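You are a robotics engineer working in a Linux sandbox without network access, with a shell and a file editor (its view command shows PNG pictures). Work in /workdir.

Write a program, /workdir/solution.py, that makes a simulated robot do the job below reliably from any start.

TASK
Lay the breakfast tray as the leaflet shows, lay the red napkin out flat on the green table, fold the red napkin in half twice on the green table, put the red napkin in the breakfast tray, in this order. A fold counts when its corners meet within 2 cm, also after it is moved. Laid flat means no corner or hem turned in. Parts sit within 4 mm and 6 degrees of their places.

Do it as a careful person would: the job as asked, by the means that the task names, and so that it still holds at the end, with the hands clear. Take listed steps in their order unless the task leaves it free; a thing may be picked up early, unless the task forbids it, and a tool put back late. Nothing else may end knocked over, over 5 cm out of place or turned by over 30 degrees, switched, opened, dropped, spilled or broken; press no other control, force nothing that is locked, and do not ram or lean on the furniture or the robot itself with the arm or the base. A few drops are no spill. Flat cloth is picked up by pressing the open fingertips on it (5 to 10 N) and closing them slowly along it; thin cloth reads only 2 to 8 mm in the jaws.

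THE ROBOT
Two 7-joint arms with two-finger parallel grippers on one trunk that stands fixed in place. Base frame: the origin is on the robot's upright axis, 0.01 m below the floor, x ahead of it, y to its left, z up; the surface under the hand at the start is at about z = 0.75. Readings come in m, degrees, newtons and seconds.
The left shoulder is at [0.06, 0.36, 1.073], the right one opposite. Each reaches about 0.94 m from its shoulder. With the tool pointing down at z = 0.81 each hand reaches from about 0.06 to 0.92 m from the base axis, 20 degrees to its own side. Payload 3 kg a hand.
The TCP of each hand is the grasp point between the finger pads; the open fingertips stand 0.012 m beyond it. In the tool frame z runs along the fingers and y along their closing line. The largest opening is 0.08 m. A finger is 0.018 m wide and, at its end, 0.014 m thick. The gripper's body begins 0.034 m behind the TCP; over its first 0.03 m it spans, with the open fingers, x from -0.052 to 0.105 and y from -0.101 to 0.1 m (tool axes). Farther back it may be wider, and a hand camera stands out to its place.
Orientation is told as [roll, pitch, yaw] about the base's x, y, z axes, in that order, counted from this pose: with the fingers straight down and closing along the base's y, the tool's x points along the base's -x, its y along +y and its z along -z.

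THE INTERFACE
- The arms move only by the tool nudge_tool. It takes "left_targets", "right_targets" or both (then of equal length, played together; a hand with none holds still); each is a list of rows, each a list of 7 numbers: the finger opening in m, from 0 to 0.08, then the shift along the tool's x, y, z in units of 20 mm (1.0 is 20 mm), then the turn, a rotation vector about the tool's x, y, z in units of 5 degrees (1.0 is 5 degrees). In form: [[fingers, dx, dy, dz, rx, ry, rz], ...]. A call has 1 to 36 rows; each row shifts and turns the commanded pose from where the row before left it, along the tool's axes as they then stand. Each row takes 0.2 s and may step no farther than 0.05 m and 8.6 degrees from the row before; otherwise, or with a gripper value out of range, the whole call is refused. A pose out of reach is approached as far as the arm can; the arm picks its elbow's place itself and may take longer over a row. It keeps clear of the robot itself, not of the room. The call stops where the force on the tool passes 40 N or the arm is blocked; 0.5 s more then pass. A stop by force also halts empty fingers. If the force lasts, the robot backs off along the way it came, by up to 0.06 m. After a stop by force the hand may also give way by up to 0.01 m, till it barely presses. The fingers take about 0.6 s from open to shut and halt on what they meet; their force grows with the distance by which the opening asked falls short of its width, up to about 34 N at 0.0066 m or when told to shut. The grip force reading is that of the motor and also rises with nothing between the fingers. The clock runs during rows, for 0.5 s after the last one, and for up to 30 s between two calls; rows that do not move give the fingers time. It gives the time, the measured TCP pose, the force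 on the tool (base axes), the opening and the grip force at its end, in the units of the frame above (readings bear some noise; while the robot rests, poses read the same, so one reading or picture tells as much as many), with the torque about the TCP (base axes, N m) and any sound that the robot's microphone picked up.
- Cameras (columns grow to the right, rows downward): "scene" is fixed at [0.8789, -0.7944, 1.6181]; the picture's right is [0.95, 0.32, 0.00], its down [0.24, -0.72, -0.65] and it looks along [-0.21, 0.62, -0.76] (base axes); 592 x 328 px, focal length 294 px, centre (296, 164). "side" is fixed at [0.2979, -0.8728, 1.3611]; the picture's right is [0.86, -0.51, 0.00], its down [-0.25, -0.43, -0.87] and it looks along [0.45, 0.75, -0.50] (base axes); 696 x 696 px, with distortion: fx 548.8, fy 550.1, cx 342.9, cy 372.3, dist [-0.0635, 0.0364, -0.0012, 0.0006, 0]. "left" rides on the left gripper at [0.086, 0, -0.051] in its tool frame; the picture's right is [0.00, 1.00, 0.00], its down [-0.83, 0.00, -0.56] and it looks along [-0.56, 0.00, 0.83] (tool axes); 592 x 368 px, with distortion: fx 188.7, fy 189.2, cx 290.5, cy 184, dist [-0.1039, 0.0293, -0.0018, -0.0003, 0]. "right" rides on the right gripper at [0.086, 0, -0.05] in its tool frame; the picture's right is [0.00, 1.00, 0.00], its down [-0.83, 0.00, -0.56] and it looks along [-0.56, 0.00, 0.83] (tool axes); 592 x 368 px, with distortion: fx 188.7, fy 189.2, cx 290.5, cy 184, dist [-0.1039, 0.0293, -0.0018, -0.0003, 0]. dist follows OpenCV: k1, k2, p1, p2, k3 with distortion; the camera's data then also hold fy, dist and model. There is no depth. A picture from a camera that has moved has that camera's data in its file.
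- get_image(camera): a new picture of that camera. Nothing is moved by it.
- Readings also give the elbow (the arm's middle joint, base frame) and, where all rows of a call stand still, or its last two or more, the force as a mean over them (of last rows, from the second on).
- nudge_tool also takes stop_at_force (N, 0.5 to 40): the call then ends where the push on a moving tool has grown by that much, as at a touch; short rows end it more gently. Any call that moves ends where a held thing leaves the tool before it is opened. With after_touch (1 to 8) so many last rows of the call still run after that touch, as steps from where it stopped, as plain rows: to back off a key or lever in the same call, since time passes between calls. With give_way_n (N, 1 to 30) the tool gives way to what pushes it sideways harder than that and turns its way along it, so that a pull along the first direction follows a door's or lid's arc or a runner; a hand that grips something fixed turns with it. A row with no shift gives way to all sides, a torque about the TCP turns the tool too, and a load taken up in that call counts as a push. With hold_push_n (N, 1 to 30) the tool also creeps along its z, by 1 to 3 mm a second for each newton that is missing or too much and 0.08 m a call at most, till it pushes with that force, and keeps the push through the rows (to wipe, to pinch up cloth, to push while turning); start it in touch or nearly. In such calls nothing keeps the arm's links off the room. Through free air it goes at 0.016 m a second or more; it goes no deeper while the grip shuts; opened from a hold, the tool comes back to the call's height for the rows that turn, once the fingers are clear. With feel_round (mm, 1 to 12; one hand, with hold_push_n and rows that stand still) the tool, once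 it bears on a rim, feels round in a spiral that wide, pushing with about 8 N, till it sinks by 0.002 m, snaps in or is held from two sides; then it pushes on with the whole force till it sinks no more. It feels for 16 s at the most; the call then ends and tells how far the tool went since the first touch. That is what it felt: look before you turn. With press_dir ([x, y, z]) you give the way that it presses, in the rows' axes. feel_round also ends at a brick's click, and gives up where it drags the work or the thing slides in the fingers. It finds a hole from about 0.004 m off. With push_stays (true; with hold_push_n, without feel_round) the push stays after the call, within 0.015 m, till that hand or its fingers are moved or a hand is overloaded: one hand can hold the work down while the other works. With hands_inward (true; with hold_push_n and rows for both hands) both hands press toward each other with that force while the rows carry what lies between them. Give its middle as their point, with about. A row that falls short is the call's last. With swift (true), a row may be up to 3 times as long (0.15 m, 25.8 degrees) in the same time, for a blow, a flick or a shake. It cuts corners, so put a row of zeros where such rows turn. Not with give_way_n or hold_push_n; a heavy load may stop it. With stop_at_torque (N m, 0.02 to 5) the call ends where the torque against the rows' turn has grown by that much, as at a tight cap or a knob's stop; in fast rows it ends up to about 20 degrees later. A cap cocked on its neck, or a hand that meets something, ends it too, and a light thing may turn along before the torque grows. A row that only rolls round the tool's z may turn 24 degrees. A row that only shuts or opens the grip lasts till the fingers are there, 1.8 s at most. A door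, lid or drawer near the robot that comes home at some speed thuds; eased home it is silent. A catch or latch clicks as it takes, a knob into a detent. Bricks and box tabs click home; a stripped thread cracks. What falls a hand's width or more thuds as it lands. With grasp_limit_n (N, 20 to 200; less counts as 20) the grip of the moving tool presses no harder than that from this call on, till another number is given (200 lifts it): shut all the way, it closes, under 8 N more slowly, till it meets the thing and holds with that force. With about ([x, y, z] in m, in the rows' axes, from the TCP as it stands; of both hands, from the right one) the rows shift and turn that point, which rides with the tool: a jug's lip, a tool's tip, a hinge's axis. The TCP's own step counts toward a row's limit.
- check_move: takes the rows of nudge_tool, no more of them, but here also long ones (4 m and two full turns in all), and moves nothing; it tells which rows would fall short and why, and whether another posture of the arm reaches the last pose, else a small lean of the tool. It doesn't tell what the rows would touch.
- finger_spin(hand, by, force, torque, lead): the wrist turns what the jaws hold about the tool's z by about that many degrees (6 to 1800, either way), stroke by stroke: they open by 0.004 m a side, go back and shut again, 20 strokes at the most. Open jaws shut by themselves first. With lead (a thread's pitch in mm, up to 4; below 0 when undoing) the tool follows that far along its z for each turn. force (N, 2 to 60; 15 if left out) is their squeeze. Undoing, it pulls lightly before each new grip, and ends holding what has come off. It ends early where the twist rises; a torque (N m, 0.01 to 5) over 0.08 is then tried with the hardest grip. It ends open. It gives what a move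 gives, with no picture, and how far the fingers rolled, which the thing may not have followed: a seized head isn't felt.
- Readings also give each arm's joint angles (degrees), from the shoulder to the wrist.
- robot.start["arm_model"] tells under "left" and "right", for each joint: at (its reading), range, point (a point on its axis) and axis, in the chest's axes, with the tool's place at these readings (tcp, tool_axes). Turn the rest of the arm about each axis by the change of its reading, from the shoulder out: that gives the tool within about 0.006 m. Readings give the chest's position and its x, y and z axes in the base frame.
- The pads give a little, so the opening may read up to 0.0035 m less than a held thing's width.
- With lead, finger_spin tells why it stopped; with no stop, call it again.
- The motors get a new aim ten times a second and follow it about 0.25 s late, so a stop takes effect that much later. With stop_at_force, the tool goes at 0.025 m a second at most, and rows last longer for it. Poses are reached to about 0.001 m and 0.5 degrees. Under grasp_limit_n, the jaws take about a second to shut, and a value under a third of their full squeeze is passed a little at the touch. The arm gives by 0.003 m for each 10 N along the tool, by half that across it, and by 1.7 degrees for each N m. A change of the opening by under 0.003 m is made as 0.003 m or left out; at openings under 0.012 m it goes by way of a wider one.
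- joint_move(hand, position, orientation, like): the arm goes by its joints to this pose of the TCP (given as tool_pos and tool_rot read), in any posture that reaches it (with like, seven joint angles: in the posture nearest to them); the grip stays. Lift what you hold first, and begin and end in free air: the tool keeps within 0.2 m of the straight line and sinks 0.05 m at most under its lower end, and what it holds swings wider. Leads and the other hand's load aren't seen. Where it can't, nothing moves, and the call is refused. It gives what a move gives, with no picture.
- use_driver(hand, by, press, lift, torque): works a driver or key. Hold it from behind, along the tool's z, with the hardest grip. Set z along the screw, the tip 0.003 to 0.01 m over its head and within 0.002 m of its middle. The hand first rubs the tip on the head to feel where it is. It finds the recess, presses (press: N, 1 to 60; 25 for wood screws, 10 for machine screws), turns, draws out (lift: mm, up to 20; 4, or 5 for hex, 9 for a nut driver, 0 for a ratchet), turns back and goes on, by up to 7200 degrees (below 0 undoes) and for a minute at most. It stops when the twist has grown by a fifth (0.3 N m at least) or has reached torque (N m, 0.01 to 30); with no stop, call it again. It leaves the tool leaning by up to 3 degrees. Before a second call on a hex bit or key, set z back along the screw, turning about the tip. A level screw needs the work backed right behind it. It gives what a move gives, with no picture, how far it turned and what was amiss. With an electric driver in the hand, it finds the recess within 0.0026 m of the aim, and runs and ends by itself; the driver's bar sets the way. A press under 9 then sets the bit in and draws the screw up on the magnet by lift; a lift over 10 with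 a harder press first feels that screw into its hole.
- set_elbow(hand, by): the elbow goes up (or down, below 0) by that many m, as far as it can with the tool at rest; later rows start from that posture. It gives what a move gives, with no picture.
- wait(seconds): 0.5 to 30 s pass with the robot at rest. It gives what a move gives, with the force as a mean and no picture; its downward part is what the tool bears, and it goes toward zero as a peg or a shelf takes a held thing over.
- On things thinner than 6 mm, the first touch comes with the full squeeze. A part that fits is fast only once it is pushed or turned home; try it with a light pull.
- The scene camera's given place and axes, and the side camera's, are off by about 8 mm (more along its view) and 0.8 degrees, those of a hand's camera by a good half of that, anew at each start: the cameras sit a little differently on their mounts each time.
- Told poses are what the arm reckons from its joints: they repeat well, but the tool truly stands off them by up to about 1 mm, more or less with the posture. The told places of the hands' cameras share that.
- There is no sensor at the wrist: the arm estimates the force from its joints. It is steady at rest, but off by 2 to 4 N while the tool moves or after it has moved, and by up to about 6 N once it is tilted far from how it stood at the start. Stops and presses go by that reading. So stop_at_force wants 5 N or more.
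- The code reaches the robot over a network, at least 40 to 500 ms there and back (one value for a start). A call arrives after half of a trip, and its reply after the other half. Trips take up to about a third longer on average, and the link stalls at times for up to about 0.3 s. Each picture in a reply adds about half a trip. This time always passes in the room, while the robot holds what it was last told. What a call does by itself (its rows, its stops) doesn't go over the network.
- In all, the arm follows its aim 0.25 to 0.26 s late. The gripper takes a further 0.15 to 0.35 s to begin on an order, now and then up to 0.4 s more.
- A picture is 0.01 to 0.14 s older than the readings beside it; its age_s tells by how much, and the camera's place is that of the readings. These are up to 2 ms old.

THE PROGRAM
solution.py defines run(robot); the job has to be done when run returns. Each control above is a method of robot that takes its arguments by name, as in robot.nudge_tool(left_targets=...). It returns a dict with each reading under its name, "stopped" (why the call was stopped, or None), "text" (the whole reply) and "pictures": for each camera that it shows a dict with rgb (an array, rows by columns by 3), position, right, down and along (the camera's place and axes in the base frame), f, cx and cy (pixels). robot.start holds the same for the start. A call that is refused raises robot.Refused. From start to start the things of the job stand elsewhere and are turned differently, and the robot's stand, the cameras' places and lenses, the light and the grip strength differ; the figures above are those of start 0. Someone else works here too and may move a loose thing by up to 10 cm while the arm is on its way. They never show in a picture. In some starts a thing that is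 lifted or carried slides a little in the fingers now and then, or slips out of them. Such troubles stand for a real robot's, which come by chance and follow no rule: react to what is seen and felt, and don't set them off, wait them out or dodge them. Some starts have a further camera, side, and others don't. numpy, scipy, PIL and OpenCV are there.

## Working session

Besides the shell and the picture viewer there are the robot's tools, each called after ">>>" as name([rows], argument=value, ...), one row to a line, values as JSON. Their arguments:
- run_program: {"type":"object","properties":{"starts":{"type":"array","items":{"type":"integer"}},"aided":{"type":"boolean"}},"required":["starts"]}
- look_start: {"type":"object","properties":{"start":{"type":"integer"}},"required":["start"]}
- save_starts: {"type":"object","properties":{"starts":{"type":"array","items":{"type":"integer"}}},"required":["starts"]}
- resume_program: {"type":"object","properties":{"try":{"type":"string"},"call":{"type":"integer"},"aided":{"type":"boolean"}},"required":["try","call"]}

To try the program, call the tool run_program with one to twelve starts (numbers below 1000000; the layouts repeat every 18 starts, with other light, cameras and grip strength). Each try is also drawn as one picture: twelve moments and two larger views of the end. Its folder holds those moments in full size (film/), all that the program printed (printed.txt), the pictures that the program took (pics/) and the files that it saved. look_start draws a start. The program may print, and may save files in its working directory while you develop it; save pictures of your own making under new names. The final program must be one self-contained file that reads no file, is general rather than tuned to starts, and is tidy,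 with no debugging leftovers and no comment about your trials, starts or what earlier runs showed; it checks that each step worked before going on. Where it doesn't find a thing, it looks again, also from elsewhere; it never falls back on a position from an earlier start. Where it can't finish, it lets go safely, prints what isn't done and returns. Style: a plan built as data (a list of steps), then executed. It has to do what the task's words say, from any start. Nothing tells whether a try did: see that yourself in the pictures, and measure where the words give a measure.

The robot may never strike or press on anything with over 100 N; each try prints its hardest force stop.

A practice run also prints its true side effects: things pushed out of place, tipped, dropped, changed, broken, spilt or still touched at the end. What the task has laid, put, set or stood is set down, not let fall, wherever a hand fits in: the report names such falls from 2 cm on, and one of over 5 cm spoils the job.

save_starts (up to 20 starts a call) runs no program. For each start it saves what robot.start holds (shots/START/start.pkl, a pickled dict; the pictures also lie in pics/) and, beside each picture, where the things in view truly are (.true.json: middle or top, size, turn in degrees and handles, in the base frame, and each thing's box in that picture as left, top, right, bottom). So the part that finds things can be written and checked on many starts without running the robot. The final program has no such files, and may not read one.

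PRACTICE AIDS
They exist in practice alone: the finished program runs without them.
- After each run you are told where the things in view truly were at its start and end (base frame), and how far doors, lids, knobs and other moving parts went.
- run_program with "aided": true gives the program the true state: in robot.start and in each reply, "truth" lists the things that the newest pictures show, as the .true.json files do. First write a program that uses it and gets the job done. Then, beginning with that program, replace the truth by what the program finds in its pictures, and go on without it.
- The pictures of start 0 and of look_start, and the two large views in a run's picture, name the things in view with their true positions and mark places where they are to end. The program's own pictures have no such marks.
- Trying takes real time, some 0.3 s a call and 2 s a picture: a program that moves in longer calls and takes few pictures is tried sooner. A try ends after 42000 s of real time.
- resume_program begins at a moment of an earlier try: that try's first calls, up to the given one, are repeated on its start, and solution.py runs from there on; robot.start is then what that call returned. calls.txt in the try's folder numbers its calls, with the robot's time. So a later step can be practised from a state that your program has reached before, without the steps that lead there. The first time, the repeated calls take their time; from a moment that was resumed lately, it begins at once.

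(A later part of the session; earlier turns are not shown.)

>>> run_program(starts=[36,43,46,47,48,49,50,51,53], aided=true)

```text
start 36: the program ran to its end; ended at 1808 s after 906 calls; force stops 0; side effects: none; picture: runs/074_start36/film.png
truly, at the start (base frame, m): blue juice glass middle [0.636, 0.372, 0.78], turned 84.0 degrees; white egg cup middle [0.741, 0.224, 0.765], turned 115.0 degrees; small honey jar middle [0.476, 0.151, 0.762], turned 161.0 degrees; salt shaker middle [0.774, 0.345, 0.771], turned -172.0 degrees; white egg middle [0.527, 0.315, 0.759], turned -96.0 degrees; red napkin middle [0.654, 0.116, 0.76], its own corners [[0.615, 0.212, 0.74], [0.565, 0.089, 0.744], [0.684, -0.049, 0.74], [0.732, 0.235, 0.796]], 33% lying open; green table top [0.765, 0.029, 0.739], turned -89.0 degrees; breakfast tray top [0.586, -0.299, 0.745], turned -89.0 degrees; egg rest middle [0.509, 0.435, 0.746], turned -89.0 degrees; breakfast tray middle [0.62, -0.299, 0.748], turned -89.0 degrees; breakfast tray leaflet middle [0.965, -0.214, 0.872], turned -88.0 degrees
truly, at the end (base frame, m): blue juice glass middle [0.74, -0.217, 0.786], turned 79.0 degrees; white egg cup middle [0.741, -0.276, 0.771], turned 12.0 degrees; small honey jar middle [0.742, -0.333, 0.768], turned -154.0 degrees; salt shaker middle [0.743, -0.385, 0.777], turned -128.0 degrees; white egg middle [0.741, -0.276, 0.809], turned -149.0 degrees; red napkin middle [0.662, 0.045, 0.741], its own corners [[0.487, -0.145, 0.74], [0.471, 0.214, 0.74], [0.823, 0.235, 0.74], [0.832, -0.108, 0.74]], 96% lying open; green table top [0.765, 0.029, 0.739], turned -89.0 degrees; breakfast tray top [0.587, -0.299, 0.745], turned -89.0 degrees; breakfast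 tray middle [0.621, -0.299, 0.748], turned -89.0 degrees; egg rest middle [0.509, 0.435, 0.746], turned -89.0 degrees

start 43: the program ran to its end; ended at 1821 s after 964 calls; force stops 1, the hardest at 79 N; side effects: none; picture: runs/074_start43/film.png
truly, at the start (base frame, m): blue juice glass middle [0.682, 0.247, 0.772], turned -34.0 degrees; white egg cup middle [0.599, 0.129, 0.757], turned 44.0 degrees; small honey jar middle [0.743, 0.006, 0.754], turned -94.0 degrees; salt shaker middle [0.455, 0.145, 0.763], turned -88.0 degrees; white egg middle [0.517, 0.248, 0.751], turned 46.0 degrees; red napkin middle [0.606, -0.141, 0.751], its own corners [[0.62, -0.041, 0.738], [0.515, -0.115, 0.736], [0.532, -0.257, 0.731], [0.705, -0.144, 0.731]], 31% lying open; green table top [0.658, -0.129, 0.731], turned -88.0 degrees; breakfast tray top [0.488, -0.461, 0.737], turned -88.0 degrees; breakfast tray middle [0.522, -0.46, 0.74], turned -88.0 degrees; egg rest middle [0.391, 0.27, 0.738], turned -88.0 degrees; breakfast tray leaflet middle [0.874, -0.341, 0.864], turned -84.0 degrees
truly, at the end (base frame, m): blue juice glass middle [0.639, -0.376, 0.778], turned -39.0 degrees; white egg cup middle [0.643, -0.435, 0.763], turned -61.0 degrees; small honey jar middle [0.644, -0.492, 0.76], turned -49.0 degrees; salt shaker middle [0.645, -0.544, 0.769], turned -42.0 degrees; white egg middle [0.643, -0.435, 0.801], turned 152.0 degrees; red napkin middle [0.585, 0.04, 0.733], its own corners [[0.822, 0.16, 0.731], [0.691, -0.157, 0.731], [0.35, -0.074, 0.731], [0.46, 0.258, 0.731]], 95% lying open; green table top [0.658, -0.129, 0.731], turned -88.0 degrees; breakfast tray top [0.488, -0.462, 0.737], turned -88.0 degrees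; egg rest middle [0.391, 0.27, 0.738], turned -88.0 degrees; breakfast tray leaflet middle [0.903, -0.345, 0.864], turned -91.0 degrees

start 46: the program ran to its end; ended at 1448 s after 664 calls; force stops 0; side effects: none; picture: runs/074_start46/film.png
truly, at the start (base frame, m): blue juice glass middle [0.653, 0.185, 0.779], turned -46.0 degrees; white egg cup middle [0.465, 0.212, 0.764], turned 55.0 degrees; small honey jar middle [0.385, 0.039, 0.761], turned -172.0 degrees; salt shaker middle [0.368, 0.197, 0.77], turned -148.0 degrees; white egg middle [0.635, 0.03, 0.758], turned 80.0 degrees; red napkin middle [0.472, -0.13, 0.76], its own corners [[0.403, -0.066, 0.739], [0.387, -0.182, 0.742], [0.461, -0.231, 0.75], [0.555, -0.048, 0.739]], 27% lying open; green table top [0.563, -0.142, 0.738], turned -91.0 degrees; breakfast tray top [0.371, -0.462, 0.744], turned -91.0 degrees; breakfast tray leaflet middle [0.754, -0.312, 0.871], turned -90.0 degrees; breakfast tray middle [0.405, -0.463, 0.747], turned -91.0 degrees; egg rest middle [0.323, 0.274, 0.745], turned -91.0 degrees
truly, at the end (base frame, m): blue juice glass middle [0.527, -0.386, 0.785], turned -46.0 degrees; white egg cup middle [0.526, -0.446, 0.77], turned -50.0 degrees; small honey jar middle [0.525, -0.503, 0.767], turned -128.0 degrees; salt shaker middle [0.523, -0.555, 0.776], turned -88.0 degrees; white egg middle [0.526, -0.446, 0.809], turned 148.0 degrees; red napkin middle [0.477, 0.095, 0.74], its own corners [[0.675, 0.162, 0.74], [0.672, 0.162, 0.739], [0.401, -0.095, 0.741], [0.404, -0.08, 0.753]], 52% lying open; green table top [0.563, -0.142, 0.738], turned -91.0 degrees; breakfast tray top [0.371, -0.462, 0.744], turned -91.0 degrees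; egg rest middle [0.323, 0.274, 0.745], turned -91.0 degrees; breakfast tray middle [0.405, -0.463, 0.747], turned -91.0 degrees; breakfast tray leaflet middle [0.754, -0.312, 0.871], turned -90.0 degrees

start 47: the program ran to its end; ended at 1372 s after 617 calls; force stops 0; side effects: none; picture: runs/074_start47/film.png
truly, at the start (base frame, m): blue juice glass middle [0.69, 0.158, 0.775], turned 138.0 degrees; white egg cup middle [0.7, 0.368, 0.76], turned 107.0 degrees; small honey jar middle [0.317, 0.18, 0.757], turned 57.0 degrees; salt shaker middle [0.509, 0.31, 0.766], turned 9.0 degrees; white egg middle [0.595, 0.274, 0.754], turned -123.0 degrees; red napkin middle [0.553, 0.045, 0.754], its own corners [[0.477, 0.12, 0.746], [0.458, 0.017, 0.737], [0.521, -0.022, 0.755], [0.635, 0.11, 0.734]], 26% lying open; green table top [0.617, 0.005, 0.734], turned -84.0 degrees; breakfast tray top [0.471, -0.339, 0.74], turned -84.0 degrees; breakfast tray leaflet middle [0.846, -0.22, 0.867], turned -89.0 degrees; egg rest middle [0.323, 0.384, 0.741], turned -84.0 degrees; breakfast tray middle [0.505, -0.335, 0.743], turned -84.0 degrees
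truly, at the end (base frame, m): blue juice glass middle [0.615, -0.242, 0.781], turned 139.0 degrees; white egg cup middle [0.623, -0.302, 0.766], turned 3.0 degrees; small honey jar middle [0.628, -0.356, 0.763], turned 102.0 degrees; salt shaker middle [0.634, -0.41, 0.772], turned 53.0 degrees; white egg middle [0.595, 0.274, 0.754], turned -123.0 degrees; red napkin middle [0.568, -0.038, 0.755], its own corners [[0.388, -0.026, 0.738], [0.499, -0.06, 0.735], [0.571, -0.148, 0.738], [0.679, 0.056, 0.737]], 24% lying open; green table top [0.617, 0.005, 0.734], turned -84.0 degrees; breakfast tray top [0.471, -0.339, 0.74], turned -84.0 degrees; egg rest middle [0.323, 0.384, 0.741], turned -84.0 degrees; breakfast tray middle [0.505, -0.335, 0.743], turned -84.0 degrees

start 48: the program ran to its end; ended at 1806 s after 770 calls; force stops 0; side effects: none; picture: runs/074_start48/film.png
truly, at the start (base frame, m): blue juice glass middle [0.415, 0.173, 0.775], turned 135.0 degrees; white egg cup middle [0.519, 0.329, 0.76], turned 177.0 degrees; small honey jar middle [0.582, 0.159, 0.757], turned 178.0 degrees; salt shaker middle [0.357, 0.264, 0.766], turned 96.0 degrees; white egg middle [0.713, 0.264, 0.753], turned -61.0 degrees; red napkin middle [0.472, 0.002, 0.754], its own corners [[0.479, 0.105, 0.744], [0.388, 0.028, 0.737], [0.431, -0.035, 0.772], [0.567, 0.044, 0.74]], 24% lying open; green table top [0.615, -0.044, 0.734], turned -86.0 degrees; breakfast tray top [0.452, -0.38, 0.74], turned -86.0 degrees; breakfast tray leaflet middle [0.82, -0.263, 0.866], turned -85.0 degrees; breakfast tray middle [0.486, -0.378, 0.743], turned -86.0 degrees; egg rest middle [0.338, 0.349, 0.741], turned -86.0 degrees
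truly, at the end (base frame, m): blue juice glass middle [0.601, -0.291, 0.781], turned 134.0 degrees; white egg cup middle [0.606, -0.349, 0.766], turned 71.0 degrees; small honey jar middle [0.609, -0.407, 0.763], turned -138.0 degrees; salt shaker middle [0.612, -0.458, 0.772], turned 141.0 degrees; white egg middle [0.606, -0.349, 0.804], turned 154.0 degrees; red napkin middle [0.66, 0.046, 0.74], its own corners [[0.502, 0.102, 0.734], [0.772, 0.234, 0.734], [0.54, 0.08, 0.734], [0.595, -0.137, 0.734]], 49% lying open; green table top [0.615, -0.044, 0.734], turned -86.0 degrees; breakfast tray top [0.452, -0.38, 0.74], turned -86.0 degrees; egg rest middle [0.338, 0.349, 0.741], turned -86.0 degrees; breakfast tray leaflet middle [0.82, -0.263, 0.866], turned -85.0 degrees

start 49: the program ran to its end; ended at 1830 s after 827 calls; force stops 0; side effects: none; picture: runs/074_start49/film.png
truly, at the start (base frame, m): blue juice glass middle [0.501, 0.172, 0.784], turned -94.0 degrees; white egg cup middle [0.742, 0.306, 0.769], turned 131.0 degrees; small honey jar middle [0.677, 0.501, 0.766], turned 96.0 degrees; salt shaker middle [0.489, 0.397, 0.775], turned 104.0 degrees; white egg middle [0.442, 0.244, 0.763], turned 108.0 degrees; red napkin middle [0.569, 0.08, 0.766], its own corners [[0.497, 0.145, 0.744], [0.503, 0.043, 0.747], [0.58, -0.041, 0.744], [0.648, 0.176, 0.744]], 29% lying open; green table top [0.722, 0.068, 0.743], turned -85.0 degrees; breakfast tray top [0.564, -0.271, 0.749], turned -85.0 degrees; egg rest middle [0.439, 0.456, 0.75], turned -85.0 degrees; breakfast tray middle [0.598, -0.268, 0.752], turned -85.0 degrees
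truly, at the end (base frame, m): blue juice glass middle [0.712, -0.18, 0.79], turned -125.0 degrees; white egg cup middle [0.717, -0.239, 0.775], turned 11.0 degrees; small honey jar middle [0.723, -0.295, 0.772], turned 141.0 degrees; salt shaker middle [0.725, -0.348, 0.781], turned 149.0 degrees; white egg middle [0.717, -0.239, 0.814], turned 154.0 degrees; red napkin middle [0.771, 0.093, 0.751], its own corners [[0.674, -0.05, 0.75], [0.751, 0.025, 0.744], [0.821, 0.296, 0.744], [0.624, 0.079, 0.754]], 36% lying open; green table top [0.722, 0.068, 0.743], turned -85.0 degrees; breakfast tray top [0.564, -0.271, 0.749], turned -85.0 degrees; breakfast tray leaflet middle [0.963, -0.117, 0.876], turned -85.0 degrees; breakfast tray middle [0.598, -0.268, 0.752], turned -85.0 degrees; egg rest middle [0.439, 0.456, 0.75], turned -85.0 degrees

start 50: the program ran to its end; ended at 1816 s after 890 calls; force stops 0; side effects: none; picture: runs/074_start50/film.png
truly, at the start (base frame, m): blue juice glass middle [0.846, 0.377, 0.785], turned 19.0 degrees; white egg cup middle [0.713, 0.344, 0.77], turned 113.0 degrees; small honey jar middle [0.514, 0.157, 0.767], turned 167.0 degrees; salt shaker middle [0.605, 0.303, 0.776], turned -51.0 degrees; white egg middle [0.73, 0.142, 0.764], turned -180.0 degrees; red napkin middle [0.695, -0.086, 0.764], its own corners [[0.651, 0.014, 0.745], [0.606, -0.091, 0.749], [0.661, -0.127, 0.782], [0.796, -0.088, 0.744]], 29% lying open; green table top [0.777, -0.071, 0.744], turned -88.0 degrees; breakfast tray top [0.603, -0.402, 0.75], turned -88.0 degrees; egg rest middle [0.514, 0.331, 0.751], turned -88.0 degrees; breakfast tray middle [0.637, -0.401, 0.753], turned -88.0 degrees
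truly, at the end (base frame, m): blue juice glass middle [0.754, -0.317, 0.791], turned 18.0 degrees; white egg cup middle [0.757, -0.377, 0.776], turned 7.0 degrees; small honey jar middle [0.759, -0.433, 0.773], turned -148.0 degrees; salt shaker middle [0.761, -0.486, 0.782], turned -7.0 degrees; white egg middle [0.757, -0.377, 0.814], turned 151.0 degrees; red napkin middle [0.634, 0.0, 0.746], its own corners [[0.548, -0.088, 0.746], [0.553, -0.091, 0.746], [0.552, -0.095, 0.745], [0.554, -0.09, 0.747]], 27% lying open; green table top [0.777, -0.071, 0.744], turned -88.0 degrees; breakfast tray top [0.603, -0.402, 0.75], turned -88.0 degrees; egg rest middle [0.514, 0.331, 0.751], turned -88.0 degrees; breakfast tray middle [0.637, -0.401, 0.753], turned -88.0 degrees

start 51: the program ran to its end; ended at 1812 s after 847 calls; force stops 0; side effects: none; picture: runs/074_start51/film.png
truly, at the start (base frame, m): blue juice glass middle [0.639, 0.323, 0.773], turned -174.0 degrees; white egg cup middle [0.704, 0.16, 0.758], turned -148.0 degrees; small honey jar middle [0.525, 0.039, 0.755], turned -19.0 degrees; salt shaker middle [0.877, 0.16, 0.764], turned 178.0 degrees; white egg middle [0.527, 0.249, 0.768], turned -64.0 degrees; red napkin middle [0.647, -0.036, 0.753], its own corners [[0.616, 0.055, 0.732], [0.547, -0.042, 0.738], [0.621, -0.082, 0.757], [0.754, 0.003, 0.732]], 26% lying open; green table top [0.765, -0.102, 0.732], turned -96.0 degrees; breakfast tray top [0.55, -0.408, 0.738], turned -96.0 degrees; egg rest middle [0.527, 0.249, 0.739], turned -64.0 degrees; breakfast tray middle [0.584, -0.411, 0.741], turned -96.0 degrees
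truly, at the end (base frame, m): blue juice glass middle [0.712, -0.344, 0.779], turned -173.0 degrees; white egg cup middle [0.707, -0.402, 0.764], turned 108.0 degrees; small honey jar middle [0.701, -0.459, 0.761], turned 56.0 degrees; salt shaker middle [0.696, -0.511, 0.77], turned -152.0 degrees; white egg middle [0.707, -0.402, 0.802], turned -5.0 degrees; red napkin middle [0.637, -0.053, 0.734], its own corners [[0.813, -0.237, 0.732], [0.447, -0.165, 0.732], [0.446, 0.117, 0.732], [0.816, 0.132, 0.732]], 88% lying open; green table top [0.765, -0.102, 0.732], turned -96.0 degrees; breakfast tray top [0.55, -0.408, 0.738], turned -96.0 degrees; egg rest middle [0.528, 0.249, 0.739], turned -64.0 degrees; breakfast tray middle [0.584, -0.411, 0.741], turned -96.0 degrees

start 53: the program ran to its end; ended at 1829 s after 931 calls; force stops 0; side effects: none; picture: runs/074_start53/film.png
truly, at the start (base frame, m): blue juice glass middle [0.72, 0.231, 0.789], turned -173.0 degrees; white egg cup middle [0.795, 0.382, 0.774], turned -89.0 degrees; small honey jar middle [0.659, 0.448, 0.771], turned 91.0 degrees; salt shaker middle [0.518, 0.418, 0.78], turned 147.0 degrees; white egg middle [0.399, 0.325, 0.768], turned 119.0 degrees; red napkin middle [0.627, 0.045, 0.769], its own corners [[0.566, 0.141, 0.749], [0.538, 0.019, 0.756], [0.616, -0.046, 0.797], [0.687, 0.07, 0.749]], 29% lying open; green table top [0.757, 0.068, 0.748], turned -81.0 degrees; breakfast tray top [0.623, -0.28, 0.754], turned -81.0 degrees; breakfast tray middle [0.657, -0.275, 0.757], turned -81.0 degrees; egg rest middle [0.449, 0.437, 0.755], turned -81.0 degrees; breakfast tray leaflet middle [0.981, -0.11, 0.881], turned -84.0 degrees
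truly, at the end (base frame, m): blue juice glass middle [0.764, -0.18, 0.795], turned -172.0 degrees; white egg cup middle [0.774, -0.238, 0.78], turned -178.0 degrees; small honey jar middle [0.781, -0.295, 0.777], turned 150.0 degrees; salt shaker middle [0.789, -0.347, 0.786], turned -153.0 degrees; white egg middle [0.774, -0.238, 0.819], turned 158.0 degrees; red napkin middle [0.634, 0.12, 0.751], its own corners [[0.452, 0.304, 0.753], [0.778, 0.269, 0.773], [0.817, -0.044, 0.749], [0.449, -0.066, 0.749]], 89% lying open; green table top [0.757, 0.068, 0.748], turned -81.0 degrees; breakfast tray top [0.623, -0.281, 0.754], turned -82.0 degrees; breakfast tray middle [0.657, -0.276, 0.757], turned -82.0 degrees; egg rest middle [0.449, 0.437, 0.755], turned -81.0 degrees
```

```bash
cd /workdir && ls && wc -l src/* dev/* && python3 sq.py 074 2>&1 | cut -c1-1500 | head -60
```

```text
J.pkl
__pycache__
ba.pkl
ba.py
build.sh
cc.py
dev
ed.py
ex.sh
flat.pkl
fv.py
jt.py
lay.py
lg.sh
lib.py
ln.sh
mem.sh
mock.py
mont.py
nl.sh
pad.py
pad2.py
pics
runs
rv.py
sh.py
shots
solution.py
sq.py
src
src_old1
src_old2
src_old3
src_old4
src_old5
src_old6
src_old7
start0
sv.py
t1.py
t10.py
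t11.py
t12.py
t13.py
t14.py
t15.py
t16.py
t17.py
t18.py
t19.py
t2.py
t20.py
t21.py
t3.py
t4.py
t5.py
t6.py
t7.py
t8.py
t9.py
t_list.py
tc.py
tops.py
tv1.py
tv2.py
tv3.py
tv4.py
tv5.py
vis.py
   131 src/10_base.py
   133 src/20_shapes.py
   179 src/30_view.py
   179 src/40_world.py
   169 src/50_arms.py
   172 src/60_bench.py
   335 src/70_parts.py
   144 src/80_cloth.py
   255 src/85_lift.py
   358 src/90_napkin.py
    59 src/95_plan.py
    60 dev/base0.py
    88 dev/cd.py
    65 dev/debug.py
    24 dev/e1.py
    83 dev/e10.py
    19 dev/e2.py
    20 dev/e3.py
    19 dev/e4.py
     4 dev/e5.py
     6 dev/e6.py
   101 dev/e7.py
    49 dev/e8.py
   157 dev/e9.py
    73 dev/fx.py
     0 dev/queue.json
    12 dev/r1.py
     6 dev/r2.py
    67 dev/r3.py
    71 dev/r4.py
    36 dev/x.py
    21 dev/x_fold.py
  3095 total
36: 236S^ xr 257S^ xl 278S^=.58 308Cv xr 329S^ <measured one> one=.3 370S^=.44 401S^=.41 430S^ xr 451S^=.23 480S^=.22 509S^=.82 535S^=.44 568Sv xl 591Sv=.47 621S^=.4 648Sv xr 669Sv=.49 698S^=.44 724Cv xr 745Sv=.77 xl one=.43 809S^=.45 835Sv=.75 860S^ xr 881S^=.96
43: one=.22 226Sv=.48 256Sv xr 277S^=.97 | 313F1=.52 [1,6] | 373F2pA=.39 [282] <is askew> 410Sv=.73 436S^=.74 462Tv=.98 521Cv=.96 575Cv=.98 640S^ xr 685Tv=.97 755S^ xr <measured one> 835S^=.94 904Cv=.97 946Cv=.95
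46: one=.38 221Sv=.58 248S^=.93 279Cv=.96 343Cv=.97 408C^=.97 463Tv=.91 513C^ <lie flat>=.97 | 582F1 [3,19] <fell short> | 606F1 [3,19] <fell short> | 609F1 [3,19] <fell short> | 612F1 [3,19] <fell short> | 615F1 [3,19] <fell short> | 618F1 [3,19] <fell short> | 621F1 [3,19] <fell short> | 624F1 [3,19] <fell short> | 627F1 [3,19] <fell short> | 630F1 [3,19] <fell short> | 633F1 [3,19] <fell short> | 636F1 [3,19] <fell short> | 639F1 [3,19] <fell short> | 642F1 [3,19] <fell short> | 645F1 [3,19] <fell short> | 648F1 [3,19] <fell short> | 651F1 [3,19] <fell short> | 654F1 [3,19] <fell short> | 657F1 [3,19] <fell short> | 660F1 [3,19] <fell short>
47: 
48: one=.29 238Sv=.39 268Sv=.49 298S^=.59 324Cv=.95 367T^=.8 393Sv=.84 420C^ <lie flat>=.83 449S^=.78 479Sv xr 500Sv xl 521S^=.92 547Tv=.92 586C^=.94 650Cv=.94 671C^=.84 692C^=.85 712Sv=.78 738S^ <lie flat>=.49
49: one=.31 248S^=.69 275Cv=.98 319T^=.99 369Cv=.93 389Cv=.94 451C^=.99 | 469F1=.52 [3,16] | 532F2pA=.35 [225] <is askew> 570Sv=.45 597S^ xr 618Sv xr 639S^ xl 660S^ xr 681S^=.61 707Sv xl 728Sv=.53 one=.32 771S^=.45 800S^=.36
50: 232S^=.48 261Sv=.75 287S^ xr 309S^=.69 338Sv=.8 364S^=.8 390Sv xr 411Sv=.78 437S^=.81 463S^=.72 489Sv=.91 562C^ xr | 615F1=.51 [19,41] | 656F2pA=.33 [166] <is askew> 693S^=.63 719Sv=.94 758C^=.97 | 797F1=.51 [2,5] | 838F2pA=.27 [8]
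51: one=.28 234S^=.28 263S^=.32 294Sv=.68 320S^=.81 347Sv=.81 373S^=.78 399Sv xr 420S^=.84 459S^=.83 485Sv=.69 513S^=.74 540Sv=.73 566S^=.76 591Sv=.73 617S^ <lie flat>=.95 | 672F1=.52 [5,12] | 713F2pA=.31 [139] <is askew> one=.39 771S^=.73 797Sv=.75 823S^=.88
53: one=.37 275S^=.5 304Sv=.48 334S^=.43 363Sv=.47 390S^ xl 411S^=.89 438Cv=.96 492Cv=.94 535Cv=.97 568C^=.83 588Sv=.79 614S^=.9 641Cv <lie flat>=.92 682S^ xl 703S^=.88 729Tv=.96 800Cv=.91 821S^ xl 865Tv=.98 913C^=.89
```

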